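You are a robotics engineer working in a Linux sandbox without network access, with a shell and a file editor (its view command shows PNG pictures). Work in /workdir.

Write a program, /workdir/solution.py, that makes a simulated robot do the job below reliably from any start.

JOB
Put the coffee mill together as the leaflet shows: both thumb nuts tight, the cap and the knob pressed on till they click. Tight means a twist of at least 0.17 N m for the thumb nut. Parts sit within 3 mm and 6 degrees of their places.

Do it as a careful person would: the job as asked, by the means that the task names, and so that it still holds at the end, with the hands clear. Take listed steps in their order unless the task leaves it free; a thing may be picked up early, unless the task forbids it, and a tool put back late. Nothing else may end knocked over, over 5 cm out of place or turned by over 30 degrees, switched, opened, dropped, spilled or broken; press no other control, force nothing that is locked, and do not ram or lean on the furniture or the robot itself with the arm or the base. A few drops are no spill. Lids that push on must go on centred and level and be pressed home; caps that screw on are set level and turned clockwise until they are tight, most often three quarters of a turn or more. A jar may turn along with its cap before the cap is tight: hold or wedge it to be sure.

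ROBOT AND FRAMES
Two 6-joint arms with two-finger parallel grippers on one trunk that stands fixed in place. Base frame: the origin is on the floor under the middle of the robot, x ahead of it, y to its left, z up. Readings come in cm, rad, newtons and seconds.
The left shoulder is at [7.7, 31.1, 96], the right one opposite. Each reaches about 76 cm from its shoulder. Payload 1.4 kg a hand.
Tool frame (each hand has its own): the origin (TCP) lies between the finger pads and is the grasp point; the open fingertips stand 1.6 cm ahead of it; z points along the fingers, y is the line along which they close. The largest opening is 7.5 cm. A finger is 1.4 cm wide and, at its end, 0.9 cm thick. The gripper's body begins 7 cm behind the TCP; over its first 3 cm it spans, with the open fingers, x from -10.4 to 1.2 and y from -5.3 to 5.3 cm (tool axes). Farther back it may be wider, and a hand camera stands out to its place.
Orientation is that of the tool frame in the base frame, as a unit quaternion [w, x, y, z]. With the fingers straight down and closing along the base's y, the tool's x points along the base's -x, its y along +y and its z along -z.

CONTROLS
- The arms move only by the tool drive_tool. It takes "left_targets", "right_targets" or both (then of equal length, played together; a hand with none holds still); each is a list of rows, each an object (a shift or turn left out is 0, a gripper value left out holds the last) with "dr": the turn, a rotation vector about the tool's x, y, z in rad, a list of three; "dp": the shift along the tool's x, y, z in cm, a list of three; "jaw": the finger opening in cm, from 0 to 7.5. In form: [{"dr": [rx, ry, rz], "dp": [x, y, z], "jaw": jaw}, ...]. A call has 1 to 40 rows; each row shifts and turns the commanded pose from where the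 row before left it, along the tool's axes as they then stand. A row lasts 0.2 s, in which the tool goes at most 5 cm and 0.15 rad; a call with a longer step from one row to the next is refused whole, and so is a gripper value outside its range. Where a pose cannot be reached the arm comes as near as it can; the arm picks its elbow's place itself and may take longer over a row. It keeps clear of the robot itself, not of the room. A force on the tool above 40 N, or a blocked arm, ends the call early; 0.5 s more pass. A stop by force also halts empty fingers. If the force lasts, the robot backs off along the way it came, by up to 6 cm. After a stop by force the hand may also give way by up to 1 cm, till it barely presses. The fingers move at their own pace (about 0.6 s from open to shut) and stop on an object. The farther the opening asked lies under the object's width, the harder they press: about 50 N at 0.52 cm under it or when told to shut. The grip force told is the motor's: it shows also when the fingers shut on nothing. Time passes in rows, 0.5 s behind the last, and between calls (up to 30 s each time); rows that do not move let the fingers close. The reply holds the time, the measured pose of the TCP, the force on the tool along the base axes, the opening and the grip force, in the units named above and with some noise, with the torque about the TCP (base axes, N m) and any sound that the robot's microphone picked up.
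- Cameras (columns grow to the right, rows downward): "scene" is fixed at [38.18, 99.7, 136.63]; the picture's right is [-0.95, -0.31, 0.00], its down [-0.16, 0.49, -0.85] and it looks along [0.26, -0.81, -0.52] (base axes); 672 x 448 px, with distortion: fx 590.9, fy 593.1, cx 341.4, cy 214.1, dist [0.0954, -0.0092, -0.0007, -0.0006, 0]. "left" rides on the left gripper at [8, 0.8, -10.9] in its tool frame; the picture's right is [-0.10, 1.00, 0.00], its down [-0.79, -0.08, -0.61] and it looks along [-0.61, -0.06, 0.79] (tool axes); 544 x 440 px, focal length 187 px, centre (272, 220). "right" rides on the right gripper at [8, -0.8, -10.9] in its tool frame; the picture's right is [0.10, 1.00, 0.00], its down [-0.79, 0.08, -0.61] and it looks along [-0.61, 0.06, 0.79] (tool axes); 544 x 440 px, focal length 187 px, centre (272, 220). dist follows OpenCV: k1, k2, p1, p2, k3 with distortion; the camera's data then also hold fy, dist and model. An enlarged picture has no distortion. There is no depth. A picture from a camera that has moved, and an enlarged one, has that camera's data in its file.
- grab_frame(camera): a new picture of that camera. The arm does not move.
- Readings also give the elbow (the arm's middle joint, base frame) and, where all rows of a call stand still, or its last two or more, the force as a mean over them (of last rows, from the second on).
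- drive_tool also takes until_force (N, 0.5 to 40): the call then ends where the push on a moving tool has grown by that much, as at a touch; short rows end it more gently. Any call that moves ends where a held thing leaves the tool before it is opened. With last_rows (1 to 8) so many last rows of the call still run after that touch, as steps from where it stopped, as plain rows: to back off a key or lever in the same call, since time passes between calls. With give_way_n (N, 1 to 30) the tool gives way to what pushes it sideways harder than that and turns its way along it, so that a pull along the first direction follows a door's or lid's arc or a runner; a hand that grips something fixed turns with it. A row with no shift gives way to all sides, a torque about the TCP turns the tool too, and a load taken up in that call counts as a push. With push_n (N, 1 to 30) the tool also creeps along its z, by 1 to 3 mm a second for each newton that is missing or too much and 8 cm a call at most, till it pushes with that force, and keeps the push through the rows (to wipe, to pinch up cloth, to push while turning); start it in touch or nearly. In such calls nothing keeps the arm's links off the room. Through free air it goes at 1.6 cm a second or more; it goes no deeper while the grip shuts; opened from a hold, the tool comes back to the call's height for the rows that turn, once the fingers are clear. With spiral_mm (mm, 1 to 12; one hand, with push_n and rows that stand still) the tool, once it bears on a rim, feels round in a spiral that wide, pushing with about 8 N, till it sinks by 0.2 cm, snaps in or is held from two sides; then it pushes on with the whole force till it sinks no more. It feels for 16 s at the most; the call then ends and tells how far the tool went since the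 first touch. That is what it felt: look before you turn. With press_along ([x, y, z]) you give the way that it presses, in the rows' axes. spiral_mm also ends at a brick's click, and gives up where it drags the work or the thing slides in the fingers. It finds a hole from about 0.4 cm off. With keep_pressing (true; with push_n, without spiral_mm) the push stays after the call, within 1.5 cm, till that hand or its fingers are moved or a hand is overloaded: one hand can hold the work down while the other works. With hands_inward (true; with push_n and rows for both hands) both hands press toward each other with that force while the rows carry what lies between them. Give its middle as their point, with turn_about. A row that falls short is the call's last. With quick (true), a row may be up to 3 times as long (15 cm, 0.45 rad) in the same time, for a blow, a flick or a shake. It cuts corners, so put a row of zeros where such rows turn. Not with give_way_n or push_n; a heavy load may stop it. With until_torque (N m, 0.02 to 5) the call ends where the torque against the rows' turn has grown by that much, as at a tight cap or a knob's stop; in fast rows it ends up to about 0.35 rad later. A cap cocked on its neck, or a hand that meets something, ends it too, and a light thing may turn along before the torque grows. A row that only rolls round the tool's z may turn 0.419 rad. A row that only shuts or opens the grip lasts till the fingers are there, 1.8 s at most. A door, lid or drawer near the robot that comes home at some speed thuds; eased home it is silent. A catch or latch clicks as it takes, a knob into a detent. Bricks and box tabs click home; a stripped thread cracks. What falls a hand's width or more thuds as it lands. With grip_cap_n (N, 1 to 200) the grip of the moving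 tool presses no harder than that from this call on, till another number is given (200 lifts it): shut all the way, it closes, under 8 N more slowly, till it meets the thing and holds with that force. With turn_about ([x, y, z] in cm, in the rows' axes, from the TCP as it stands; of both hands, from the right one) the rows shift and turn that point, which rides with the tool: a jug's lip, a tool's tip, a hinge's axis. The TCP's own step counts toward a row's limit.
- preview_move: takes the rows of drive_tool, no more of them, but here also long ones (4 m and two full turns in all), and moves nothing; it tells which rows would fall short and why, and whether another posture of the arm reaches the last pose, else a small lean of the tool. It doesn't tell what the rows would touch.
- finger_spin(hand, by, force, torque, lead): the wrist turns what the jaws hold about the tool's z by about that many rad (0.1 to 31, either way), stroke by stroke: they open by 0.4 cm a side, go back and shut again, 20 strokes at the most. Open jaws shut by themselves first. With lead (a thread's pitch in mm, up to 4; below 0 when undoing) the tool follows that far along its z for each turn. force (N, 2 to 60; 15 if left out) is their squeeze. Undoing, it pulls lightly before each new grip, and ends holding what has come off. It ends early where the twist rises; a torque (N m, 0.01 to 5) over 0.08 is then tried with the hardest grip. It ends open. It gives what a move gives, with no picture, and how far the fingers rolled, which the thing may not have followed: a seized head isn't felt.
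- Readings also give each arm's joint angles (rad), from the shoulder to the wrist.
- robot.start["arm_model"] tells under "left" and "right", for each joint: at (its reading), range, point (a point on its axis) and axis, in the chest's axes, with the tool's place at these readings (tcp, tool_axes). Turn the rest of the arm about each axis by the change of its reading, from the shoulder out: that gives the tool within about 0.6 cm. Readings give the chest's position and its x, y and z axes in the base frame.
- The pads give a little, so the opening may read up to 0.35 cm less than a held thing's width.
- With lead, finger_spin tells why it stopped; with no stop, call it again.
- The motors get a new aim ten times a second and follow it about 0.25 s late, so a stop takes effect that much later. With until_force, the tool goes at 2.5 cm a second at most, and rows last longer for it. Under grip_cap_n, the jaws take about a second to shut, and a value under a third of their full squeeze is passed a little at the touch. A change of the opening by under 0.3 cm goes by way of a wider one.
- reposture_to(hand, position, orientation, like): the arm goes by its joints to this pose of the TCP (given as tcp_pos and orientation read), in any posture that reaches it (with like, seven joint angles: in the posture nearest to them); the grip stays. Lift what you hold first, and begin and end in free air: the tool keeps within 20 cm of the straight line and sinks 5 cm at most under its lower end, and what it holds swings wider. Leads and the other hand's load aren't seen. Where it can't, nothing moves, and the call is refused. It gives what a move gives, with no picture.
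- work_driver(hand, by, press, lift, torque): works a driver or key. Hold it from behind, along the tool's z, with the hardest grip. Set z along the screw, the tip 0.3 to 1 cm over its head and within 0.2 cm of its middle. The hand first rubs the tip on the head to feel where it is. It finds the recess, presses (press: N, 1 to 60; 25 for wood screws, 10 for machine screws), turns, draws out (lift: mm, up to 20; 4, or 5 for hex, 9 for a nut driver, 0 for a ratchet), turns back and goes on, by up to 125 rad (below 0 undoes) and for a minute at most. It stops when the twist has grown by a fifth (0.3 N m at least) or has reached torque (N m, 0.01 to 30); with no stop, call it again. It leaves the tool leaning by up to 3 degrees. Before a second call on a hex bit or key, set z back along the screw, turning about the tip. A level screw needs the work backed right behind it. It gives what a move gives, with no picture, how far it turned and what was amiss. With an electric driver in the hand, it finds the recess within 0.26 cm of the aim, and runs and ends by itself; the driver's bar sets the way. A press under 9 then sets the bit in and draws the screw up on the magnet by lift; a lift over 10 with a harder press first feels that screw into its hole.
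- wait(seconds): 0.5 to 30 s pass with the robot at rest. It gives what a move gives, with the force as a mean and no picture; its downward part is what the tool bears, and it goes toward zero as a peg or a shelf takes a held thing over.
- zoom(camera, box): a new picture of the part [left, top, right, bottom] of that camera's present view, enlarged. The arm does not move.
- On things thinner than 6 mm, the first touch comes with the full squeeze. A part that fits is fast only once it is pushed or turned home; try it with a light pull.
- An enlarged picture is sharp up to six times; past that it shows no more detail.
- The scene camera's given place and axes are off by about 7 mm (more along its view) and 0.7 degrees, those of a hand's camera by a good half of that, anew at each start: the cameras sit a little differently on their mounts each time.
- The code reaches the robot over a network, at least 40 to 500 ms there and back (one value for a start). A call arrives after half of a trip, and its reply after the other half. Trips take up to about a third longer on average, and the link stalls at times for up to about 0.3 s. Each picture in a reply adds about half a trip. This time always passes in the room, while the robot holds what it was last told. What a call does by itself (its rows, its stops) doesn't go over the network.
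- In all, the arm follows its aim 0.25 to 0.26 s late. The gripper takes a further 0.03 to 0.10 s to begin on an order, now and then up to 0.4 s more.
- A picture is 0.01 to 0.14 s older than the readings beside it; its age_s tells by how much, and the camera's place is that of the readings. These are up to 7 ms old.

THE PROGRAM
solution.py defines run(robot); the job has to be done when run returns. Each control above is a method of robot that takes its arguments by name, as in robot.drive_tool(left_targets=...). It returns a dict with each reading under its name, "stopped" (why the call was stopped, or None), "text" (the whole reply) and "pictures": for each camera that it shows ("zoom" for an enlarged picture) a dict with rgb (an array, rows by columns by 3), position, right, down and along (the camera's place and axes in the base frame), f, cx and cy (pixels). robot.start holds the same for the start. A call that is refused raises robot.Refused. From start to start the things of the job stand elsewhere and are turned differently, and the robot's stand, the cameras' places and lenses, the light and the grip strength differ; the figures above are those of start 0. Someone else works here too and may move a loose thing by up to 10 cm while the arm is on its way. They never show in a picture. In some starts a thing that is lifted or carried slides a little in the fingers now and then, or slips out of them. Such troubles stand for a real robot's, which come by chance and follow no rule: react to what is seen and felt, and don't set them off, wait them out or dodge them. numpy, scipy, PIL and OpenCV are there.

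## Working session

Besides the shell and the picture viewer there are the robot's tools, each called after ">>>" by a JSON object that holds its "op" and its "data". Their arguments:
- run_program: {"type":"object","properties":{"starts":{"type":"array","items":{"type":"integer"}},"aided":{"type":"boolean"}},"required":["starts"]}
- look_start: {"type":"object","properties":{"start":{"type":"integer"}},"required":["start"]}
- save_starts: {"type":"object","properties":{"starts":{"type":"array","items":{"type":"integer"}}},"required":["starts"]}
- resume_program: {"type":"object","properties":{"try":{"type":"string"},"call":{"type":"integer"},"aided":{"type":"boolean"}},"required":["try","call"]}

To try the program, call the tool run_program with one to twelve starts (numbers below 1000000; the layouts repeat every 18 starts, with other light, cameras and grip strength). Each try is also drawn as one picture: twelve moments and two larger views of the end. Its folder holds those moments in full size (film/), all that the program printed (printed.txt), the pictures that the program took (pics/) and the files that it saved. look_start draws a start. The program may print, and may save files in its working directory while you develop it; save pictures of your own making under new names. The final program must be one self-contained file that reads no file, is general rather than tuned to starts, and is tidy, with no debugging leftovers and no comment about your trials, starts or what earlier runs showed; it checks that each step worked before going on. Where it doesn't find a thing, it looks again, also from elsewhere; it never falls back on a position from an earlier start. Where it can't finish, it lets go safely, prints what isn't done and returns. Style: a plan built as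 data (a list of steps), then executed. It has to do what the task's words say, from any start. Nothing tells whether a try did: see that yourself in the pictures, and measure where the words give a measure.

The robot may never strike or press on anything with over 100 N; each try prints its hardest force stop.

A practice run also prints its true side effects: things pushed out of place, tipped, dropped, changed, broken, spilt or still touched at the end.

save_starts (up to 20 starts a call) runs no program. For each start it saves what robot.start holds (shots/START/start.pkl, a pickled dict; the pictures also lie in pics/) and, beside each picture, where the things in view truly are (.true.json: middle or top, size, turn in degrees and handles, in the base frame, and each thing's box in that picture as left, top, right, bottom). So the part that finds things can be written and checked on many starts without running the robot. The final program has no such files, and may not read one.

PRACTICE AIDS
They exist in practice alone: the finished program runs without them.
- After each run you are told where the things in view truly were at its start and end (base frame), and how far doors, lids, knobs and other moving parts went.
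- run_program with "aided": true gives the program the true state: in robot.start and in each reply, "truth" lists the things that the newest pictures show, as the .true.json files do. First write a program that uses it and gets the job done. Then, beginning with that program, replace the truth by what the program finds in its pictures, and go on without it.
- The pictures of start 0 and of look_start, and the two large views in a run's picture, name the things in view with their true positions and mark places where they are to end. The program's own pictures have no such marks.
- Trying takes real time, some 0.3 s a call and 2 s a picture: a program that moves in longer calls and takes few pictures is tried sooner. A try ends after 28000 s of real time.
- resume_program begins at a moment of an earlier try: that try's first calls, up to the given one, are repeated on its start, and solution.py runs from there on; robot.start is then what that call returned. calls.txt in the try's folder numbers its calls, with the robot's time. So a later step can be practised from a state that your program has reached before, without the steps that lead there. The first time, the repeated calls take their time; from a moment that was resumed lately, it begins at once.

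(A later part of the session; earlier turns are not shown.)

```bash
cd /workdir && cat src/d_arm.py src/g_room.py
```

```text
# ---------------------------------------------------------------- the arms

JOINTS = [0, 1, 3, 4, 5, 6]
TRAIL = np.array([0.28, 0.82, 0.61, 0.55, 0.38, 0.38]) * DEG   # by friction, each joint stays this far behind its aim
SCATTER = np.array([0.08, 0.2, 0.2, 0.2, 0.15, 0.15]) * DEG     # and comes to rest about this far off
STIFFNESS = np.array([80.0, 80.0, 80.0, 10.0, 10.0, 10.0])      # N m per rad
ELBOW_STRAIGHT = 0.24
OPEN = 7.5


class Trouble(Exception):
    """A step did not go as planned."""


class Slipped(Trouble):
    """What the fingers held has left them."""


def gap_between(T, target, point=None):
    """The shift of a point riding on T and the turn, both in base axes, that bring T to the target."""
    point = T[:3, 3] if point is None else point
    return np.r_[apply(target @ inv(T), point) - point, rotvec(target[:3, :3] @ T[:3, :3].T)]


def blend(a, b, share):
    gap = share * gap_between(a, b)
    return pose(a[:3, 3] + gap[:3], rot(gap[3:]) @ a[:3, :3])


def size_of(gap, lever=20.0):
    return max(norm(gap[:3]), lever * norm(gap[3:]))


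class Linkage:
    """The arm's kinematics as its motors tell them."""

    def __init__(self, model, chest):
        self.zero = np.array(model["at"])[JOINTS]
        self.limits = np.array(model["range"])[JOINTS].T
        self.limits[0, 2] = ELBOW_STRAIGHT + 0.15
        self.pivots = np.array(model["point"])[JOINTS] + chest
        self.axes = np.array([unit(model["axis"][k]) for k in JOINTS])
        self.tool = pose(np.add(model["tcp"], chest), Rotation.from_matrix(np.transpose(model["tool_axes"])).as_matrix())

    def unfold(self, q):
        """The tool's pose, and the pivots and axes of the joints."""
        T, pivots, axes = np.eye(4), [], []
        for pivot, axis, angle in zip(self.pivots, self.axes, q - self.zero):
            pivots.append(T[:3, :3] @ pivot + T[:3, 3])
            axes.append(T[:3, :3] @ axis)
            R = rot(axis * angle)
            T = T @ pose(pivot - R @ pivot, R)
        return T @ self.tool, np.array(pivots), np.array(axes)

    def forward(self, q):
        """The tool's pose, and its Jacobian about the TCP in base axes."""
        T, pivots, axes = self.unfold(q)
        return T, np.c_[np.cross(axes, T[:3, 3] - pivots), axes].T

    def skeleton(self, q):
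        """Points along the middle of the forearm, the hand and its camera."""
        T, pivots, _ = self.unfold(q)
        hand = apply(T, [(-4.4, 0, z) for z in (-24, -19, -14, -9)] + [(-1, 0, -3), (1, 0, -11), (6, 0, -12)])
        return np.vstack([np.linspace(pivots[2], pivots[3], 7), hand])

    def ease(self, q):
        """The least angle that a joint has left before its limit."""
        return float(min((q - self.limits[0]).min(), (self.limits[1] - q).min()))


class Calibration:
    """Learns from pictures how the tool's true pose differs from the one that the motors tell.

    A Kalman filter over the arm's footing, its joints' offsets and play, the tool's seat, and a local rest that fades.
    """

    PIVOT = np.array([45.0, 0.0, 85.0])
    LOCAL = np.r_[[0.12] * 3, [0.17 * DEG] * 3]

    def __init__(self, linkage):
        self.linkage = linkage
        self.state = np.zeros(30)
        self.covariance = np.diag(np.r_[2, 2, 1, np.array([0.7, 1.2, 3, 0.5, 1, 1.5, 2.3, 1.5, 2.8]) * DEG,
                                        np.array([0.05, 0.15, 0.1, 0.1, 0.05, 0.05]) * DEG,
                                        [0.25] * 3, [0.4 * DEG] * 3, self.LOCAL] ** 2)

    def predict(self, q, slack=0.0):
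        footing, offsets, play, seat, local = self.state.reshape(5, 6)
        T, J = self.linkage.forward(q + offsets + play * slack)
        T = shifted(turned(T @ from_twist(seat), footing[3:], self.PIVOT), footing[:3] + local[:3])
        return turned(T, local[3:], T[:3, 3]), J

    def features(self, q, slack):
        """How the tool's pose, along its own axes, depends on the state."""
        T, J = self.predict(q, slack)
        footing, back = np.eye(6), np.kron(np.eye(2), T[:3, :3].T)
        footing[:3, 3:] = np.cross(np.eye(3), T[:3, 3] - self.PIVOT).T
        return np.hstack([back @ footing, back @ J, back @ (J * slack), np.eye(6), back])

    def doubt(self, q, slack):
        F = self.features(q, slack)
        return F @ self.covariance @ F.T + np.linalg.inv(spread(0.02, 0.04))

    def fade(self, distance):
        keep = np.r_[np.ones(24), np.full(6, math.exp(-distance / 25))]
        self.state *= keep
        self.covariance = self.covariance * np.outer(keep, keep) + np.diag((1 - keep ** 2) * np.r_[np.zeros(24), self.LOCAL] ** 2)

    def learn(self, q, slack, seen, covariance):
        doubt = self.doubt(q, slack)
        gain = self.covariance @ self.features(q, slack).T @ np.linalg.inv(doubt)
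        self.covariance = self.covariance - gain @ (doubt - covariance) @ gain.T
        for _ in range(2):
            self.state += gain @ to_twist(inv(self.predict(q, slack)[0]) @ seen)


class Arm:
    """One arm with its hand and camera. All poses that it takes and tells are true ones, not those of the motors."""

    def __init__(self, robot, side):
        self.robot, self.side, self.other, self.held = robot, side, None, None
        start = robot.start
        self.linkage = Linkage(start["arm_model"][side], np.array(start["chest position"]))
        self.calibration = Calibration(self.linkage)
        self.base = self.linkage.pivots[0]
        self.tool = Body(side + " tool")
        self.fingers = Body(side + " fingers", parent=self.tool)
        self.palm = Body(side + " palm", PALM, parent=self.tool)
        self.q = self.aim = np.array(start[side + "_joint angles"])[JOINTS]
        self.sag, self.trail, self.jaw = np.zeros(6), TRAIL.copy(), None
        self.take(start)
        self.aim = self.q.copy()
        view = start["pictures"][side]
        axes = Rotation.from_matrix(np.c_[view["right"], view["down"], view["along"]]).as_matrix()
        self.camera = Body(side + " camera", None, inv(self.linkage.forward(self.q)[0]) @ pose(view["position"], axes), self.tool)
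        self.lens = Picture(view, self.camera)

    def take(self, reply):
        q = np.array(reply[self.side + "_joint angles"])[JOINTS]
        T, J = self.linkage.forward(q)
        q = q + J[:3].T @ np.linalg.solve(J[:3] @ J[:3].T + 200 * np.eye(3), reply[self.side + "_tcp_pos"] - T[:3, 3])
        self.calibration.fade(size_of(J @ (q - self.q)))
        self.q = q
        self.force = np.array(reply[self.side + "_wrist_force"])
        self.torque = np.array(reply[self.side + "_ft_torque"])
        jaw = float(np.clip(reply[self.side + "_grip_width"], 0, OPEN))
        if self.jaw is None or abs(jaw - self.jaw) > 0.06:
            self.jaw, self.fingers.shape = jaw, hand_shape(jaw)
        self.tool.T = self.calibration.predict(q, self.slack)[0]

    @property
    def T(self):
        return self.tool.T

    @property
    def lag(self):
        """How far the joints are behind their aims, beyond what the load explains."""
        return self.aim - self.q - self.give(self.q)

    @property
    def slack(self):
        return np.clip(self.lag / self.trail, -1, 1)

    @property
    def strained(self):
        """Whether some joint is farther behind its aim than friction explains."""
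        return bool((np.abs(self.lag) > self.trail + np.array([0.6, 1.0, 1.1, 1.4, 1.0, 1.0]) * DEG).any())

    def azimuth(self, point):
        return math.atan2(point[1] - self.base[1], point[0] - self.base[0])

    def gap_to_other(self, q, other_q=None):
        """Roughly the room between this arm at these joint angles and the other one."""
        theirs = self.other.linkage.skeleton(self.other.q if other_q is None else other_q)
        return float(np.linalg.norm(self.linkage.skeleton(q)[:, None] - theirs, axis=2).min()) - 10

    def prior(self):
        return self.calibration.predict(self.q, self.slack)[0], np.linalg.inv(self.calibration.doubt(self.q, self.slack))

    def learn(self, fit):
        self.calibration.learn(self.q, self.slack, self.T, np.linalg.inv(fit.information(self.tool)))
        self.tool.T = self.calibration.predict(self.q, self.slack)[0]

    def joints_for(self, target, q=None):
        """The joint angles that put the tool at the target, or None."""
        q = np.array([-self.azimuth(target[:3, 3]), 0.6, 1.3, 0.7, 1.57, 0]) if q is None else q
        weights, last = np.array([1, 1, 1, 20, 20, 20.0]), np.inf
        for _ in range(30):
            T, J = self.calibration.predict(q)
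            gap, J = weights * gap_between(T, target), weights[:, None] * J
            if norm(gap) < 0.005:
                return q
            if norm(gap) > 0.995 * last:
                break
            last = norm(gap)
            change = np.linalg.solve(J.T @ J + 0.2 * np.eye(6), J.T @ gap)
            q = np.clip(q + change * min(1, 0.5 / np.abs(change).max()), *self.linkage.limits)
        return None

    def jacobian(self, point=None):
        J = self.calibration.predict(self.q)[1]
        if point is not None:
            J[:3] += np.cross(J[3:].T, point - self.T[:3, 3]).T
        return J

    def play(self, aims, jaw=None, jaw_first=False, **options):
        """Gives the motors these joint aims, one a row, and the fingers an opening: meanwhile, or first."""
        rows, here = [{"dp": [0, 0, 0]}] if jaw_first or not aims else [], self.linkage.forward(self.aim)[0]
        for aim in aims:
            there, first = self.linkage.forward(aim)[0], here
            count = int(size_of(gap_between(here, there), 33) / 4.8) + 1
            for k in range(count):
                step = blend(first, there, (k + 1) / count)
                twist = to_twist(inv(here) @ step)
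                rows.append({"dp": twist[:3].tolist(), "dr": twist[3:].tolist()})
                here = step
            self.aim = aim
        if jaw is not None:
            rows[0]["jaw"] = float(np.clip(jaw, 0, OPEN))
        for first in range(0, len(rows), 40):
            reply = self.robot.drive_tool(**{self.side + "_targets": rows[first:first + 40]}, **options)
            self.take(reply)
            self.other.take(reply)
            stop = reply["stopped"] or ("out of reach" if "out of reach" in reply["text"] else "")
            if stop:
                self.aim = self.q.copy()
            if "left the tool" in stop or (self.held and self.jaw < 0.35 * self.held.kind.width):
                raise Slipped(f"the part slipped out of the {self.side} hand")
            if stop:
                raise Trouble(f"the {self.side} arm stopped: {stop}")
        return reply

    def follow(self, poses, jaw=None, free=True, push=(0, 0, 0), **options):
        """Passes through the poses, aiming ahead of each joint by what holds it back.

        free: it touches nothing, so that its lag tells its friction; push: a force (N, base axes) that it is to exert.
        """
        aims, q, mark, way, lead = [], self.q, self.q, np.zeros(6), self.slack
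        for target in poses:
            q = self.joints_for(target, q)
            if q is None:
                raise Trouble(f"the {self.side} arm does not reach that far")
            moved = np.abs(q - mark) > 0.6 * SCATTER
            way, mark = np.where(moved, np.sign(q - mark), way), np.where(moved, q, mark)
            aims.append(q + self.give(q, push) + np.where(way, way, lead) * self.trail)
        reply = self.play(aims, jaw, **options)
        if free:
            surprise = np.clip(np.abs(way) * self.lag - way * self.trail, -2 * SCATTER, 2 * SCATTER)
            self.sag += 0.07 * surprise
            self.trail = np.clip(self.trail + 0.05 * way * surprise, 0.6 * TRAIL, 1.6 * TRAIL)
        return reply

    def give(self, q, push=(0, 0, 0)):
        """How far the soft joints give way when the fingertips bear their load and exert a force."""
        force = np.add(push, UP * (self.held.kind.weight if self.held else 0.0))
        if not force.any():
            return self.sag
        T, J = self.calibration.predict(q)
        return self.sag + J.T @ np.r_[force, np.cross(T[:3, :3] @ (0, 0, 1.0), force)] / 100 / STIFFNESS

    def twist(self, point):
        """The torque (N m) on the tool about the vertical through a point."""
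        return float(self.torque[2] + np.cross(self.T[:3, 3] - point, self.force)[2] / 100)

    def relax(self):
        """Stops pushing."""
        self.play([self.q + self.give(self.q)])

    def move(self, *waypoints, step=3.0, jaw=None, free=True):
        """Straight from waypoint to waypoint, by about a step (cm) a row, easing in and out."""
        poses = []
        for a, b in zip((self.T,) + waypoints, waypoints):
            count = int(1.3 * size_of(gap_between(a, b)) / step) + 1
            shares = np.arange(1, count + 1) / count
            poses += [blend(a, b, share) for share in shares - 0.6 * np.sin(2 * math.pi * shares) / (2 * math.pi)]
        return self.follow(poses, jaw, free)

    def settle(self, target, side, ahead, turn, point, way=UP, tries=8):
        """Nudges the fewest joints till a point on the tool is at its target.

        It may stay off by side across the way and by ahead along it (cm), and by a turn (degrees).
        """
        riding, weights = apply(inv(self.T), point), np.eye(6) / (turn * DEG)
        weights[:3, :3] = np.eye(3) / side + np.outer(way, way) * (1 / ahead - 1 / side)
        for attempt in range(tries + 1):
            point = apply(self.T, riding)
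            gap = weights @ gap_between(self.T, target, point)
            if max(norm(gap[:3] - way * (gap[:3] @ way)), abs(gap[:3] @ way), norm(gap[3:])) < 1:
                return True
            if attempt == tries or (attempt and self.strained):
                return False
            J = weights @ self.jacobian(point)
            noise, options = ((J * SCATTER) ** 2).sum(0), []
            for chosen in np.array(list(itertools.product((False, True), repeat=6))[1:]):
                change = np.zeros(6)
                change[chosen] = np.linalg.solve(J[:, chosen].T @ J[:, chosen] + np.eye(chosen.sum()) * 100, J[:, chosen].T @ gap)
                options.append((norm(gap - J @ change) ** 2 + 0.5 * noise[chosen].sum() + 0.03 * chosen.sum(), change))
            self.nudge(min(options, key=lambda option: option[0])[1])

    def nudge(self, change):
        """Moves some joints by small angles and leaves the others stuck where they are."""
        way = np.sign(change)
        lead = np.clip(way * self.lag, 0.85 * self.trail, self.trail + 3 * SCATTER)
        return self.play([np.where(way, self.q + self.give(self.q) + change + way * lead, self.aim)])

    def open(self, width=OPEN):
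        self.play([], width)

    def shut(self, force):
        self.play([], 0, grip_cap_n=force)
        return self.jaw

    def picture(self, point=None, radius=0.0):
        """The camera's whole view, or an enlargement of what lies within a radius of a point."""
        if point is None:
            return Picture(self.robot.grab_frame(camera=self.side)["pictures"][self.side], self.camera)
        local, size = apply(inv(self.camera.world), point), self.lens.size
        half = size / 2 * np.clip(2 * self.lens.f * radius / max(local[2], 1.0) / size[1], 1 / 6, 1)
        middle = np.clip(self.lens.pixels(local), half, size - half)
        reply = self.robot.zoom(camera=self.side, box=np.r_[middle - half, middle + half].tolist())
        return Picture(reply["pictures"]["zoom"], self.camera)


# ---------------------------------------------------------------- keeping clear of things

@functools.lru_cache(maxsize=None)
def hand_points(jaw):
    return np.vstack([hand_shape(jaw).skin(0.5), HAND_BULK.skin(1.3)])


def backed(tool, distance):
    return tool @ pose((0, 0, -distance))


def between(a, b, spacing):
    count = int(size_of(gap_between(a, b)) / spacing) + 1
    return [blend(a, b, (k + 1) / count) for k in range(count)]


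@dataclass
class Grasp:
    """A way to take a part from one pose to another."""

    arm: Arm
    score: float
    hold: np.ndarray    # the tool in the part's frame
    source: np.ndarray  # the part's poses, of all that look the same
    goal: np.ndarray


class Planner(Bench):
    """Chooses grasps and ways for the hands."""

    def obstacles(self, *skipped):
        walls = [Body("tray", TRAY_WALLS, tray.T) for tray in self.trays] + [Body("robot", ROBOT_BODY)]
        return [body for body in self.solids + walls if body not in skipped]

    @staticmethod
    def room(points, poses, obstacles):
        """For the table and each obstacle, and for each pose, how far the points stay from it, up to 3 cm."""
        cloud = np.stack([apply(T, points) for T in poses])
        low, high = cloud.min(1), cloud.max(1)
        room = np.full((len(obstacles) + 1, len(poses)), 3.0)
        room[-1] = np.minimum(low[:, 2] - TABLE, 3)
        for row, body in zip(room, obstacles):
            corners = apply(body.world, list(itertools.product(*zip(body.shape.low, body.shape.high))))
            near, far, back = corners.min(0) - 3, corners.max(0) + 3, inv(body.world)
            for k in np.flatnonzero((high > near).all(1) & (low < far).all(1)):
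                close = cloud[k][((cloud[k] > near) & (cloud[k] < far)).all(1)]
                row[k] = body.shape.distance(apply(back, close)).min(initial=3.0)
        return room

    def comfort(self, arm, poses, jaw, obstacles):
        """How well the arm can work at all of these tool poses; -inf if it cannot."""
        aside = wrap(heading_of(poses[0]) - arm.azimuth(poses[0][:3, 3]))
        q, ease = None, 0.45
        for T in poses:
            q = arm.joints_for(T, q) if abs(aside) < 85 * DEG else None
            if q is None:
                return -math.inf
            ease = min(ease, arm.linkage.ease(q))
        room = self.room(hand_points(round(min(jaw, OPEN), 1)), poses, obstacles).min(1)
        if room.min() < 0.1 or ease < 0.08:
            return -math.inf
        return 3 * ease - 0.4 * aside ** 2 - (np.maximum(1.2 - room, 0) ** 2).sum()

    def ways_to_hold(self, arm, part, T, lift):
        """For each way of holding a part that is at T and comes or goes by lift: the comfort and the best pose like T."""
        kind, obstacles, ways = part.kind, self.obstacles(part), {}
        for heading, tilt in itertools.product(kind.headings, kind.tilts):
            hold = kind.hold(heading, tilt)
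            options = [(self.comfort(arm, [twin @ hold, shifted(twin @ hold, lift), backed(twin @ hold, 4)], kind.width + 2, obstacles),
                        twin) for twin in kind.twins(T)]
            best = max(options, key=lambda option: option[0])
            if best[0] > -math.inf:
                ways[heading, tilt] = best
        return ways

    def stroke(self, arm, part, tilt, jaw):
        """The widest range of headings, from high to low, through which a hand can swing round a part."""
        hold, obstacles, middle = part.kind.hold(0, tilt), self.obstacles(part), arm.azimuth(part.place)
        best, run, q = [], [], None
        for heading in middle + np.arange(76, -77, -4) * DEG:
            tool = pose(part.place, heading) @ hold
            q = arm.joints_for(tool, q)
            fits = q is not None and arm.linkage.ease(q) > 0.15 and self.room(hand_points(jaw), [tool], obstacles).min() > 0.45
            run = run + [heading] if fits else []
            best = max(best, run, key=len)
        return (best[0], best[-1]) if best else (middle, middle)

    @staticmethod
    def best_grasp(arm, kind, sources, goals):
        grasps = [Grasp(arm, sources[way][0] + goals[way][0] - 3 * ((way[1] - 33) * DEG) ** 2, kind.hold(*way),
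                        sources[way][1], goals[way][1]) for way in sources if way in goals]
        return max(grasps, key=lambda grasp: grasp.score, default=None)

    def free_spots(self, part):
        """Places on the trays with room for the part and a hand, those that suit both arms first."""
        spots = np.vstack([apply(tray.T, level_grid(UP * TRAY_FLOOR, 15, 1.5)) for tray in self.trays])
        size = min(part.shape.reach, 4.0)
        room = np.min([body.shape.distance(apply(inv(body.world), spots)) - 3 for body in self.solids if body is not part], axis=0)
        inner = np.max([(TRAY.high - np.abs(apply(inv(tray.T), spots)))[:, :2].min(1) - 1.5 for tray in self.trays], axis=0)
        spots = spots[np.minimum(room, inner) > size]
        far = np.max([np.linalg.norm((spots - arm.base)[:, :2], axis=1) for arm in self.arms], axis=0)
        chosen = []
        for spot in spots[np.argsort(far)]:
            if all(norm(spot - other) > 3.5 for other in chosen):
                chosen.append(spot)
        return chosen

    def route(self, arm, goal, jaw):
        """Waypoints that take the hand and its load to the goal, with more room the farther they are from both ends."""
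        points, other = hand_points(round(jaw, 1)), arm.other
        if arm.held:
            points = np.vstack([points, apply(arm.held.T, arm.held.kind.skin)])
        obstacles = self.obstacles(arm.held) + [other.fingers, Body("hand", HAND_BULK, other.T)]
        apart = min(arm.gap_to_other(arm.q) - 0.5, 2.0)
        ends = [(T[:3, 3], self.room(points, [T], obstacles).min()) for T in (arm.T, goal)]

        def passable(poses):
            places = np.array([T[:3, 3] for T in poses])
            wanted = np.min([room - 0.1 + 0.3 * np.linalg.norm(places - end, axis=1) for end, room in ends], axis=0)
            if (self.room(points, poses, obstacles).min(0) < np.minimum(wanted, 2.5)).any():
                return False
            q = None
            return all((q := arm.joints_for(T, q)) is not None and arm.gap_to_other(q) > apart for T in poses[::-3])

        nodes = [arm.T, goal]
        for T, rise, pull in itertools.product((arm.T, goal), (0, 4, 9, 15, 22), (0, 7, 15)):
            node = shifted(T, rise * UP + pull * unit((arm.base - T[:3, 3]) * [1, 1, 0]))
            if (rise or pull) and passable([node]):
                nodes.append(node)
        length = np.array([[size_of(gap_between(a, b)) for b in nodes] for a in nodes])
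        heap, reached = [(0.0, 0.0, [0])], set()
        while heap:
            _, cost, path = heapq.heappop(heap)
            last = path[-1]
            if last in reached or (len(path) > 1 and not passable(between(nodes[path[-2]], nodes[last], 1.5))):
                continue
            if last == 1:
                return [nodes[k] for k in path[1:]]
            reached.add(last)
            for k in set(range(len(nodes))) - reached:
                total = cost + length[last, k] + 4
                heapq.heappush(heap, (total + length[k, 1] + 4 * (k != 1), total, path + [k]))
        raise Trouble(f"the {arm.side} hand finds no free way")

    def make_way(self, arm, poses):
        """Rests the other hand if it is near where this one is to go."""
        joints = [arm.joints_for(T) for T in poses]
        if any(q is not None and arm.gap_to_other(q) < 4 for q in joints):
            self.rest(arm.other)

    def travel(self, arm, goal, jaw=None):
        self.make_way(arm, between(arm.T, goal, 8))
        arm.move(*self.route(arm, goal, max(arm.jaw, jaw or 0)), jaw=jaw)

    @staticmethod
    def viewpoint(arm, middle, heading, distance, height, tilt):
        """The tool pose that has the camera at a level distance from a place and a height over the table."""
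        eye = np.r_[middle[:2] - distance * np.array([math.cos(heading), math.sin(heading)]), TABLE + height]
        return finger_pose(arm.camera.T[:3, 3], eye, heading, tilt * DEG)

    def rest(self, arm):
        """Takes a hand out of the way, to its own side."""
        goal = tool_pose((30, 1.4 * arm.base[1], 100), 0, 20 * DEG)
        if size_of(gap_between(arm.T, goal)) > 4:
            arm.move(*self.route(arm, goal, arm.jaw))

    def watch(self, arm, work):
        """Puts a hand where its camera sees the top of the mill from the side, clear of the other hand's work poses."""
        side, middle = np.sign(arm.base[1]), self.mill.place
        busy = [q for T in [arm.other.T] + work if (q := arm.other.joints_for(T)) is not None]
        for aside, distance in itertools.product((25, 15, 5, -5, -15, -25), (35, 41)):
            goal = self.viewpoint(arm, middle, arm.azimuth(middle) - side * aside * DEG, distance, 27, 40)
            if self.comfort(arm, [goal], OPEN, self.obstacles()) > -1 and \
                    all(arm.gap_to_other(arm.joints_for(goal), q) > 5 for q in busy):
                if size_of(gap_between(arm.T, goal)) > 4:
                    arm.move(*self.route(arm, goal, OPEN), jaw=OPEN)
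                    self.orient(arm)
                    arm.learn(Fit([(arm.picture(middle + 6 * UP, 10), self.mill)], {arm.tool: arm.prior()}, self.screens))
                return
        self.rest(arm)
```

```bash
cd /workdir && cat src/c_parts.py src/e_search.py src/f_bench.py src/h_scout.py
```

```text
# ---------------------------------------------------------------- what the things look like

TABLE = 74.0
TRAY_FLOOR = 0.5
MILL_TOP = 9.45
POCKET_FLOOR = 7.9
STUD_X, STUD_TOP = 6.0, 11.22
SPINDLE_COLLAR, SPINDLE_SHOULDER, SPINDLE_LENGTH = 1.7, 12.85, 13.8
CRANK_PIN_X, CRANK_BAR, CRANK_PIN_TOP = 7.15, 0.95, 2.75


def pin(radius, low, high):
    return lathe((radius, low), (radius, high - 0.11), (radius - 0.11, high), n=16)


def front_line(half_x, low, high, y):
    return np.array([[half_x, y, low], [-half_x, y, low], [-half_x, y, high], [half_x, y, high]])


def round_shape(profile, hole=None, crease=40):
    return Shape([lathe(*profile, n=32)], [circle(hole, profile[-1][1], 32)] if hole else [], crease * DEG)


def mill_shape():
    levels = ((7.5, 5.5, 1.0), (7.5, 5.5, MILL_TOP), (2.26, 2.26, MILL_TOP), (2.26, 2.26, POCKET_FLOOR))
    studs = [placed(pin(0.25, MILL_TOP, STUD_TOP), (x, 0, 0)) for x in (STUD_X, -STUD_X)]
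    return Shape([block(8.5, 6.5, 0, 1.0, 1.2, 0.13), loft([rectangle(*level) for level in levels])] + studs,
                 [front_line(3.01, 1.3, 5.1, -5.5), front_line(3.53, 6.49, 8.53, -5.52), circle(0.46, POCKET_FLOOR, 20)])


def drawer_shape():
    levels = ((2.87, 4.3, 0.02, 0.3), (2.87, 4.3, 3.55, 0.3), (2.51, 3.94, 3.55, 0.05), (2.51, 3.94, 0.4, 0.05))
    knob = lathe((0.7, -2.67), (0.9, -2.47), (0.9, -1.75), (0.49, -1.46), (0.49, -0.76), n=20)
    return Shape([placed(loft([rectangle(*level) for level in levels]), (0, 4.3, 0)),
                  placed(block(3.49, 0.38, 0, 4.3, 0.15, 0.14), (0, -0.38, 0)),
                  placed(knob, (0, 0, 2.16), rot([-math.pi / 2, 0, 0]))])


def spindle_shape():
    shaft = loft([rectangle(0.4, 0.4, 2.12), rectangle(0.4, 0.4, SPINDLE_SHOULDER - 0.11), rectangle(0.3, 0.3, SPINDLE_SHOULDER)])
    return Shape([shaft, pin(0.3, SPINDLE_SHOULDER, SPINDLE_LENGTH), lathe((0.8, SPINDLE_COLLAR), (0.8, 2.12), n=24),
                  lathe((0.3, 0), (0.41, 0.11), (0.41, SPINDLE_COLLAR), n=16)])


def cone_shape():
    profile = ((1.365, 0), (1.365, 0.1), (0.89, 2.47), (0.89, 3.47), (0.78, 3.58))
    return Shape([lathe(*profile, n=32)], [rectangle(0.425, 0.425, 3.58)], 50 * DEG)


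def ring_shape():
    return Shape([block(2.2, 2.2, 0, 1.52, 0.16, 0.15),
                  lathe((2.15, 1.52), (2.15, 2.82), (2.0, 2.97), (1.59, 2.97), (1.59, 0.01), n=32)])


def hopper_shape():
    cup = lathe((2.62, 0), (2.62, 1.65), (2.95, 3.3), (2.95, 5.49), (2.68, 5.49), (2.35, 0.5), n=32)
    return Shape([block(7.3, 1.1, 0, 0.34), cup], [circle(0.36, 0.34, 16) + [x, 0, 0] for x in (STUD_X, -STUD_X)])


def crank_shape():
    hub = lathe((1.0, 0), (1.08, 0.08), (1.08, 1.22), (1.0, 1.3), n=24)
    return Shape([hub, placed(block(3.63, 0.635, 0.35, CRANK_BAR, 0.3), (4.33, 0, 0)),
                  placed(pin(0.345, CRANK_BAR, CRANK_PIN_TOP), (CRANK_PIN_X, 0, 0))], [rectangle(0.42, 0.42, 1.3)], 60 * DEG)


def hand_shape(jaw):
    """Both fingers in the tool frame, at an opening."""
    levels = ((-6.6, 0.57, -7.9, 0.58, 2.68, 1.5), (-5.4, 0.57, -7.04, 0.58, 2.53, 1.5),
              (-1.06, 0.545, -3.01, 0.07, 0.74, 0.74), (1.6, 0.52, -0.65, 0.0, 0.285, 0.285))
    finger = np.array([[[near, inner, z], [near, outer, z], [far, far_outer, z], [far, inner, z]]
                       for z, near, far, inner, outer, far_outer in levels]) + [0, jaw / 2, 0]
    return Shape([loft(finger), loft((finger * [1, -1, 1])[:, ::-1])], crease=130 * DEG)


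MILL = mill_shape()
TRAY = Shape([block(12.97, 16.02, 0, 0.93, 1.36, 0.11)])
TRAY_WALLS = Shape([block(13, 16, 0, TRAY_FLOOR)] + [placed(block(0.4, 16, 0, 0.93), (x, 0, 0)) for x in (12.6, -12.6)]
                   + [placed(block(13, 0.4, 0, 0.93), (0, y, 0)) for y in (15.6, -15.6)])
SPINDLE_STAND = Shape([lathe((0.9, 0), (0.9, SPINDLE_COLLAR), n=24)])
CRANK_RESTS = Shape([placed(block(0.5, 1.6, -1.0, high), (x, 0, 0)) for x, high in ((0, 0), (6.5, 0.35))])
PALM = Shape([placed(block(4.9, 7.0, -10.0, -5.7), (-3.6, 0, 0)), placed(block(3.2, 3.2, -26.0, -10.0), (-4.4, 0, 0))])
HAND_BULK = Shape([placed(block(5.8, 5.4, -10.0, -6.3), (-4.6, 0, 0)), placed(block(3.6, 3.6, -27.0, -10.0), (-4.4, 0, 0)),
                   placed(block(4.2, 2.2, -14.0, -9.7), (5.4, 0, 0))])
ROBOT_BODY = Shape([block(17.0, 60, 0, 86)] + [placed(lathe((8, 86), (8, 99), n=16), (6, y, 0)) for y in (30, -30)])
FINGER_CORNER = np.array([0.4, 0.0, 1.6])       # the lowest point of a finger that leans forward
FINGER_NOSE = np.array([-0.65, 0.0, 1.6])       # and its foremost one


@dataclass(eq=False)
class Kind:
    """A sort of part. Its frame has the origin at its foot, on the axis along which it is fitted."""

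    name: str
    shape: Shape
    period: int         # degrees of turn after which it looks the same; 0 if round
    colour: tuple       # log of red over green and of blue over green, in white light
    grip: tuple         # where the fingers' lowest corners go
    width: float        # between the pads
    weight: float       # N
    headings: tuple = (0,)      # degrees, from which the hand may take it
    tilts: tuple = (20, 25, 30, 35, 40, 45, 50)
    count: int = 1

    def skin(self):
        return self.shape.skin(0.45)

    def hold(self, heading, tilt):
        """The tool's pose, in the part's frame, that grips it from a heading and at a tilt in degrees."""
        return finger_pose(FINGER_CORNER, self.grip - rot(UP * heading * DEG) @ [0.15, 0, 0], heading * DEG, tilt * DEG)

    def twins(self, T):
        """The poses that look the same as T."""
        return [T @ pose(turn=angle * DEG) for angle in range(0, 360, self.period or 15)]

    def colour_gap(self, hue):
        """The distance of a hue from the kind's, which may look paler or deeper by the light."""
        colour = np.array(self.colour, float)
        depth = np.clip(hue @ colour / (colour @ colour + 1e-9), 0.65, 1.6)
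        return np.linalg.norm(hue - np.multiply.outer(depth, colour), axis=-1)


KINDS = {kind.name: kind for kind in (
    Kind("grounds cup", drawer_shape(), 360, (0.35, -0.72), (0, 2.1, 2.3), 5.74, 0.7, (90,), (30, 35)),
    Kind("hopper", hopper_shape(), 180, (0.6, -0.6), (0, 0, 3.3), 5.9, 2.0, range(0, 180, 15), range(25, 61, 5)),
    Kind("crank", crank_shape(), 360, (0.06, -0.12), (0, 0, 0.2), 2.15, 0.7, (-28, -14, 0, 14, 28, 152, 166, 180, 194, 208)),
    Kind("spindle", spindle_shape(), 90, (0.05, -0.1), (0, 0, 6.5), 0.8, 0.65),
    Kind("ring burr", ring_shape(), 90, (0, -0.04), (0, 0, 1.9), 4.3, 1.9, range(0, 90, 15)),
    Kind("hopper cover", round_shape(((2.6, 0), (2.6, 0.58), (3.0, 0.58), (3.0, 0.88), (1.2, 1.0), (1.2, 2.08)), 0.6),
         0, (0.07, -0.12), (0, 0, 1.2), 2.4, 0.5),
    Kind("cone burr", cone_shape(), 90, (0.1, -0.2), (0, 0, 2.45), 1.78, 0.55, range(0, 90, 15)),
    Kind("setting ring", round_shape(((1.7, 0), (1.7, 1.05), (1.55, 1.2)), 0.6, 50), 0, (-0.53, -0.92), (0, 0, 0.25), 3.4, 0.2),
    Kind("crank knob", round_shape(((1.0, 0), (1.0, 0.8), (1.4, 1.6), (1.4, 2.8), (1.155, 3.3), (0.6, 3.55)), crease=70),
         0, (1.0, -0.15), (0, 0, 1.45), 2.8, 0.15),
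    Kind("thumb nut", round_shape(((0.85, 0), (0.85, 0.56), (1.175, 0.56), (1.175, 1.59)), 0.32),
         0, (0.14, -0.7), (0, 0, 0.5), 2.35, 0.35, count=2),
    Kind("coil spring", round_shape(((0.72, 0), (0.82, 0.1), (0.82, 2.2), (0.74, 2.3)), 0.65, 60),
         0, (0.07, -0.1), (0, 0, 0.5), 1.65, 0.0),
    Kind("spindle cap", round_shape(((0.9, 0), (0.9, 1.19), (0.7, 1.56))), 0, (0.15, -0.75), (0, 0, 0.3), 1.8, 0.2),
)}


# ---------------------------------------------------------------- finding things in a picture

def level_grid(middle, radius, step):
    a = np.arange(-radius, radius + 1e-6, step)
    return np.stack(np.meshgrid(a, a, [0.0]), -1).reshape(-1, 3) + middle


def standing(shift, turn):
    """What is known of a thing that stands level on a known surface."""
    return spread([shift, shift, 0.04], [0.1, 0.1, turn])


def hues(colours):
    return np.log((colours[..., [0, 2]] + 4) / (colours[..., 1:2] + 4))


def search(picture, shape, spots, turns, slack, others=(), keep=6):
    """The poses, among all spots and turns, at which the shape's edges find most support; the best first."""
    probe, found = Body("probe", shape), []
    cells = np.unique(np.floor((spots - spots.min(0)) / 14), axis=0, return_inverse=True)[1].ravel() if len(spots) else []
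    for cell in set(cells):
        group = spots[cells == cell]
        middle = group[np.argmin(np.linalg.norm(group - group.mean(0), axis=1))]
        for turn in turns:
            probe.T = pose(middle - turn @ shape.middle * [1, 1, 0], turn)
            outline = Outline(picture, probe, others, 70)
            if len(outline) > 12:
                scores = outline.scores(group - middle, slack)
                for _ in range(3):
                    best = np.argmax(scores)
                    found.append((scores[best], shifted(probe.T, group[best] - middle)))
                    scores[np.linalg.norm(group - group[best], axis=1) < 3 * slack] = 0
    chosen = []
    for _, T in sorted(found, key=lambda entry: -entry[0]):
        if len(chosen) < keep and all(size_of(gap_between(T, other), shape.reach) > 4 * slack for other in chosen):
            chosen.append(T)
    return chosen


def yaws(middle, span, step):
    """Turns about the vertical, in degrees."""
    return [rot(UP * angle * DEG) for angle in np.arange(middle - span / 2, middle + span / 2, step)]


def colour_gap(picture, part, others):
    """How far the colour seen on a part is from that of its kind."""
    points = apply(part.world, part.kind.skin)
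    for other in [part] + [o for o in others if o is not part]:
        back = inv(other.world)
        points = points[~other.shape.hides(apply(back, picture.camera.place), apply(back, points))]
    uv = picture.project(points)
    uv = uv[picture.inside(uv)]
    if len(uv) < 5:
        return math.inf
    return part.kind.colour_gap(np.median(hues(picture.read(picture.smooth, uv[None])[0]), axis=0))


# ---------------------------------------------------------------- what is known about the work bench

GOOD_MATCH, FAIR_MATCH = 0.68, 0.55
COLOUR_TOLERANCE = 0.45


class Part(Body):
    def __init__(self, kind, T):
        super().__init__(kind.name, kind.shape, T)
        self.kind = kind
        self.seat = None    # the seat that it is in, or on its way into


class Bench:
    """The mill, the trays and the parts, as the hand cameras have seen them."""

    def __init__(self, robot):
        self.left, self.right = self.arms = Arm(robot, "left"), Arm(robot, "right")
        self.left.other, self.right.other = self.right, self.left
        self.mill, self.trays, self.parts, self.stands = None, [], [], []

    @property
    def solids(self):
        return [self.mill] * bool(self.mill) + self.parts + self.stands

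    @property
    def screens(self):
        """Everything that may hide something from a camera."""
        return self.solids + [body for arm in self.arms for body in (arm.fingers, arm.palm)]

    def on_floor(self, spots):
        """The spots moved up or down on to the tray or table beneath them."""
        spots = np.array(spots, float).reshape(-1, 3)
        spots[:, 2] = TABLE
        for tray in self.trays:
            spots[(np.abs(apply(inv(tray.world), spots)) < TRAY.high)[:, :2].all(1), 2] += TRAY_FLOOR
        return spots

    def beside_mill(self, arm):
        return self.mill.place + (0, math.copysign(27, arm.base[1]), 0)

    def place_camera(self, arm):
        """Finds from the sight of its own fingers where a camera sits on its hand."""
        picture, nominal = arm.picture(apply(arm.T, (0, 0, -1.0)), 4.6), arm.camera.T
        shifts = np.vstack([level_grid(UP * z, 1.2, 0.15) for z in np.arange(-1.6, 1.7, 0.2)])
        scores = Outline(picture, arm.fingers, [arm.palm], 120).scores(shifts @ arm.T[:3, :3].T, 0.1)
        arm.camera.T = shifted(nominal, -shifts[np.argmax(scores)])
        fit = Fit([(picture, arm.fingers)], {arm.camera: (nominal, spread([0.4, 0.4, 0.6], 0.3))}, [arm.palm])
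        if fit.match(arm.fingers) < FAIR_MATCH:
            arm.camera.T = nominal
            raise Trouble(f"the {arm.side} camera does not make out its fingers")

    def find_mill(self, arm):
        """Searches the whole view for the mill. The first sight of it fixes the frame for both arms."""
        picture, prior, screens = arm.picture(), arm.prior(), [arm.fingers, arm.palm]
        spots = level_grid((arm.base[0] + 48, 0, TABLE), 36, 0.6)
        spots = spots[picture.inside(picture.project(spots), 30) & (np.abs(spots[:, 0] - arm.base[0] - 48) < 22)]
        probe, results = Body("mill", MILL), []
        for probe.T in search(picture, MILL, spots, yaws(-90, 110, 8), 0.7, screens, 8):
            priors = {arm.tool: prior, probe: (probe.T, spread([5, 5, 0.01], [0.01, 0.01, 10]))}
            for width in (1.6, 0.5):
                fit = Fit([(picture, probe)], priors, screens, width)
            results.append((fit.match(probe), probe.T, arm.T))
            arm.tool.T = prior[0]
        match, found, tool = max(results, key=lambda result: result[0], default=(0, None, None))
        if match < 0.62:
            raise Trouble("the mill is not to be seen")
        self.mill = self.mill or Body("mill", MILL, pose(found[:3, 3], yaw_of(found)))
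        arm.tool.T = self.mill.T @ inv(found) @ tool
        arm.learn(Fit([(picture, self.mill), (arm.picture(self.mill.place + 5 * UP, 10), self.mill)], {arm.tool: prior}, screens))

    def orient(self, arm):
        """Takes a picture and learns from the mill and the trays in it where the hand truly is."""
        picture, prior = arm.picture(), arm.prior()
        marks, doubt = [self.mill] + self.trays, np.linalg.inv(prior[1])
        width = float(np.clip(2 * math.sqrt(doubt[:3, :3].trace() + 400 * doubt[3:, 3:].trace()), 0.5, 2.0))
        rng, best = np.random.default_rng(0), None
        for attempt in range(12):
            arm.tool.T = prior[0] @ from_twist(bool(attempt) * 1.5 * rng.multivariate_normal(np.zeros(6), doubt))
            for band in [width + 0.1 * attempt] + [0.4] * (width > 0.9 or attempt > 0):
                fit = Fit([(picture, mark) for mark in marks], {arm.tool: prior}, self.screens, band)
            worst = min([fit.match(mark) for mark in marks if sum(map(len, fit.support.get(mark, []))) > 100], default=1)
            score = fit.match(*marks) - max(0.0, FAIR_MATCH - worst)
            if best is None or score > best[0]:
                best = score, fit, arm.T
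            if score > GOOD_MATCH:
                break
        score, fit, arm.tool.T = best
        if score < 0.5:
            arm.tool.T = prior[0]
            raise Trouble(f"the {arm.side} camera does not make out the mill and the trays")
        arm.learn(fit)
        return picture

    def find_tray(self, arm):
        """Searches the arm's side of the mill for a tray."""
        picture = self.orient(arm)
        spots = level_grid(self.beside_mill(arm), 12, 0.5)
        spots = spots[picture.inside(picture.project(spots), 80)]
        tray, results = Body("tray", TRAY), []
        for tray.T in search(picture, TRAY, spots, yaws(-90, 70, 2.5), 0.5, self.screens, 5):
            for width in (1.2, 0.4):
                fit = Fit([(picture, tray), (picture, self.mill)],
                          {arm.tool: arm.prior(), tray: (tray.T, spread([2, 2, 0.01], [0.01, 0.01, 5]))}, self.screens, width)
            results.append((fit.match(tray), tray.T))
            arm.tool.T = arm.prior()[0]
        match, tray.T = max(results, key=lambda result: result[0], default=(0, None))
        if match < 0.62:
            raise Trouble(f"no tray is to be seen on the {arm.side}")
        tray.T = pose((*tray.place[:2], TABLE), yaw_of(tray.T))
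        self.trays.append(tray)
        return tray

    def fit_standing(self, part, pictures, width):
        """Fits a part that stands upright; tells how well its edges and its colour agree."""
        prior = part.T, standing(0.6, 10 if part.kind.period else 0.01)
        fit = Fit([(picture, part) for picture in pictures], {part: prior}, self.screens, width)
        return fit.match(part) - max(0.0, colour_gap(pictures[-1], part, self.screens) - COLOUR_TOLERANCE)

    def find_part(self, arm, kind, picture, middle, radius):
        """Searches round a place for an upright part not yet known, and checks it in an enlarged picture."""
        shape = kind.shape
        slack = 0.3 if kind.period > 90 else 0.17
        spots = self.on_floor(level_grid(middle, radius, 1.3 * slack))
        if kind.name == "crank":
            spots = np.vstack([spots, spots + UP])
        uv = picture.project(spots + UP * shape.middle[2])
        keep = picture.inside(uv, 5)
        keep &= kind.colour_gap(hues(picture.smooth[tuple(np.clip(uv, 0, picture.size - 1).astype(int).T[::-1])])) < 1.5 * COLOUR_TOLERANCE
        keep &= picture.near_edge(uv, 0.6 * min(shape.high - shape.low) * picture.f / norm(middle - picture.camera.place))
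        for body in self.solids:
            keep &= body.shape.distance(apply(inv(body.world), spots + 0.3 * UP)) > 0.5
        step = min(kind.period, 1.6 * slack / shape.reach / DEG) if kind.period else 1
        turns = yaws(0, kind.period, step) if kind.name not in ("spindle", "cone burr") and kind.period else [np.eye(3)]
        candidates = [Part(kind, T) for T in search(picture, shape, spots[keep], turns, slack, self.screens)]
        scores = [self.fit_standing(part, [picture], 2 * slack) for part in candidates]
        for score, part in sorted(zip(scores, candidates), key=lambda entry: -entry[0])[:3]:
            if score > 0.5 and self.examine(arm, part) > FAIR_MATCH:
                self.add(part)
                return part
        return None

    def add(self, part):
        """Notes a part, and with the first sight of the spindle or the crank what it rests on."""
        self.parts.append(part)
        shape = {"spindle": SPINDLE_STAND, "crank": CRANK_RESTS}.get(part.name)
        if shape and not any(stand.shape is shape for stand in self.stands):
            self.stands.append(Body("stand", shape, part.T))

    def examine(self, arm, part, width=0.3):
        """Fits a standing part to an enlarged picture of it."""
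        shape = part.shape
        picture = arm.picture(apply(part.world, shape.middle), shape.reach + 0.6)
        first, results = part.T, []
        for angle in (0, 30, -30) if part.name in ("spindle", "cone burr") else (0,):
            part.T = first @ pose(turn=angle * DEG)
            results.append((self.fit_standing(part, [picture], width), part.T))
        score, T = max(results, key=lambda result: result[0])
        part.T = min(part.kind.twins(T), key=lambda twin: abs(wrap(yaw_of(twin) - yaw_of(first))))
        return score


# ---------------------------------------------------------------- looking round

class Scout(Planner):
    """Takes the cameras to where they can find things."""

    def get_bearings(self):
        """Finds the cameras on the hands, then the mill and a tray on each side of it."""
        for arm in self.arms:
            side = np.sign(arm.base[1])
            views = [tool_pose((x, side * y, 101), -side * heading * DEG, tilt * DEG)
                     for x, y, heading, tilt in ((36, 22, 15, 25), (32, 26, 30, 32), (33, 15, 0, 32), (38, 32, 45, 25))]
            self.try_views(arm, views, lambda: (self.place_camera(arm), self.find_mill(arm)))
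        for arm in self.arms:
            middle = self.beside_mill(arm)
            views = [self.viewpoint(arm, middle, arm.azimuth(middle) + aside * DEG, distance, 32, 30)
                     for aside, distance in ((0, 30), (25, 32), (-25, 32), (0, 24))]
            self.try_views(arm, views, lambda: self.find_tray(arm))
            self.look_over(arm, self.trays[-1].place, 0)

    def try_views(self, arm, views, action):
        for attempt, view in enumerate(views, 1):
            try:
                self.travel(arm, view, OPEN)
                return action()
            except Trouble:
                if attempt == len(views):
                    raise

    def missing(self):
        return [kind for kind in KINDS.values() for _ in range(kind.count - sum(part.kind is kind for part in self.parts))]

    def look_over(self, arm, middle, aside):
        """Searches the bench round a place for the parts whose places are not known."""
        view = self.viewpoint(arm, middle, arm.azimuth(middle) + aside * DEG, 28, 31, 30)
        if size_of(gap_between(arm.T, view)) > 6:
            self.travel(arm, view, OPEN)
        self.orient(arm)
        picture = arm.picture(middle + 3 * UP, 17)
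        for kind in self.missing():
            self.find_part(arm, kind, picture, middle, 17)

    def find(self, kind):
        """A loose part of the kind, looked for from more and more places if none is known."""
        places = [(arm, tray.place, aside) for aside in (0, 25, -25) for arm, tray in zip(self.arms, self.trays)]
        places += [(arm, self.mill.place + (ahead, math.copysign(out, arm.base[1]), 0), 0)
                   for ahead, out in ((-10, 8), (-8, 40), (10, 12)) for arm in self.arms]
        for arm, middle, aside in places + [(None, None, None)]:
            part = next((part for part in self.parts if part.kind is kind and not part.seat), None)
            if part:
                return part
            if arm is None:
                raise Trouble(f"the {kind.name} is nowhere to be seen")
            try:
                self.look_over(arm, middle, aside)
            except Trouble:
                continue
```

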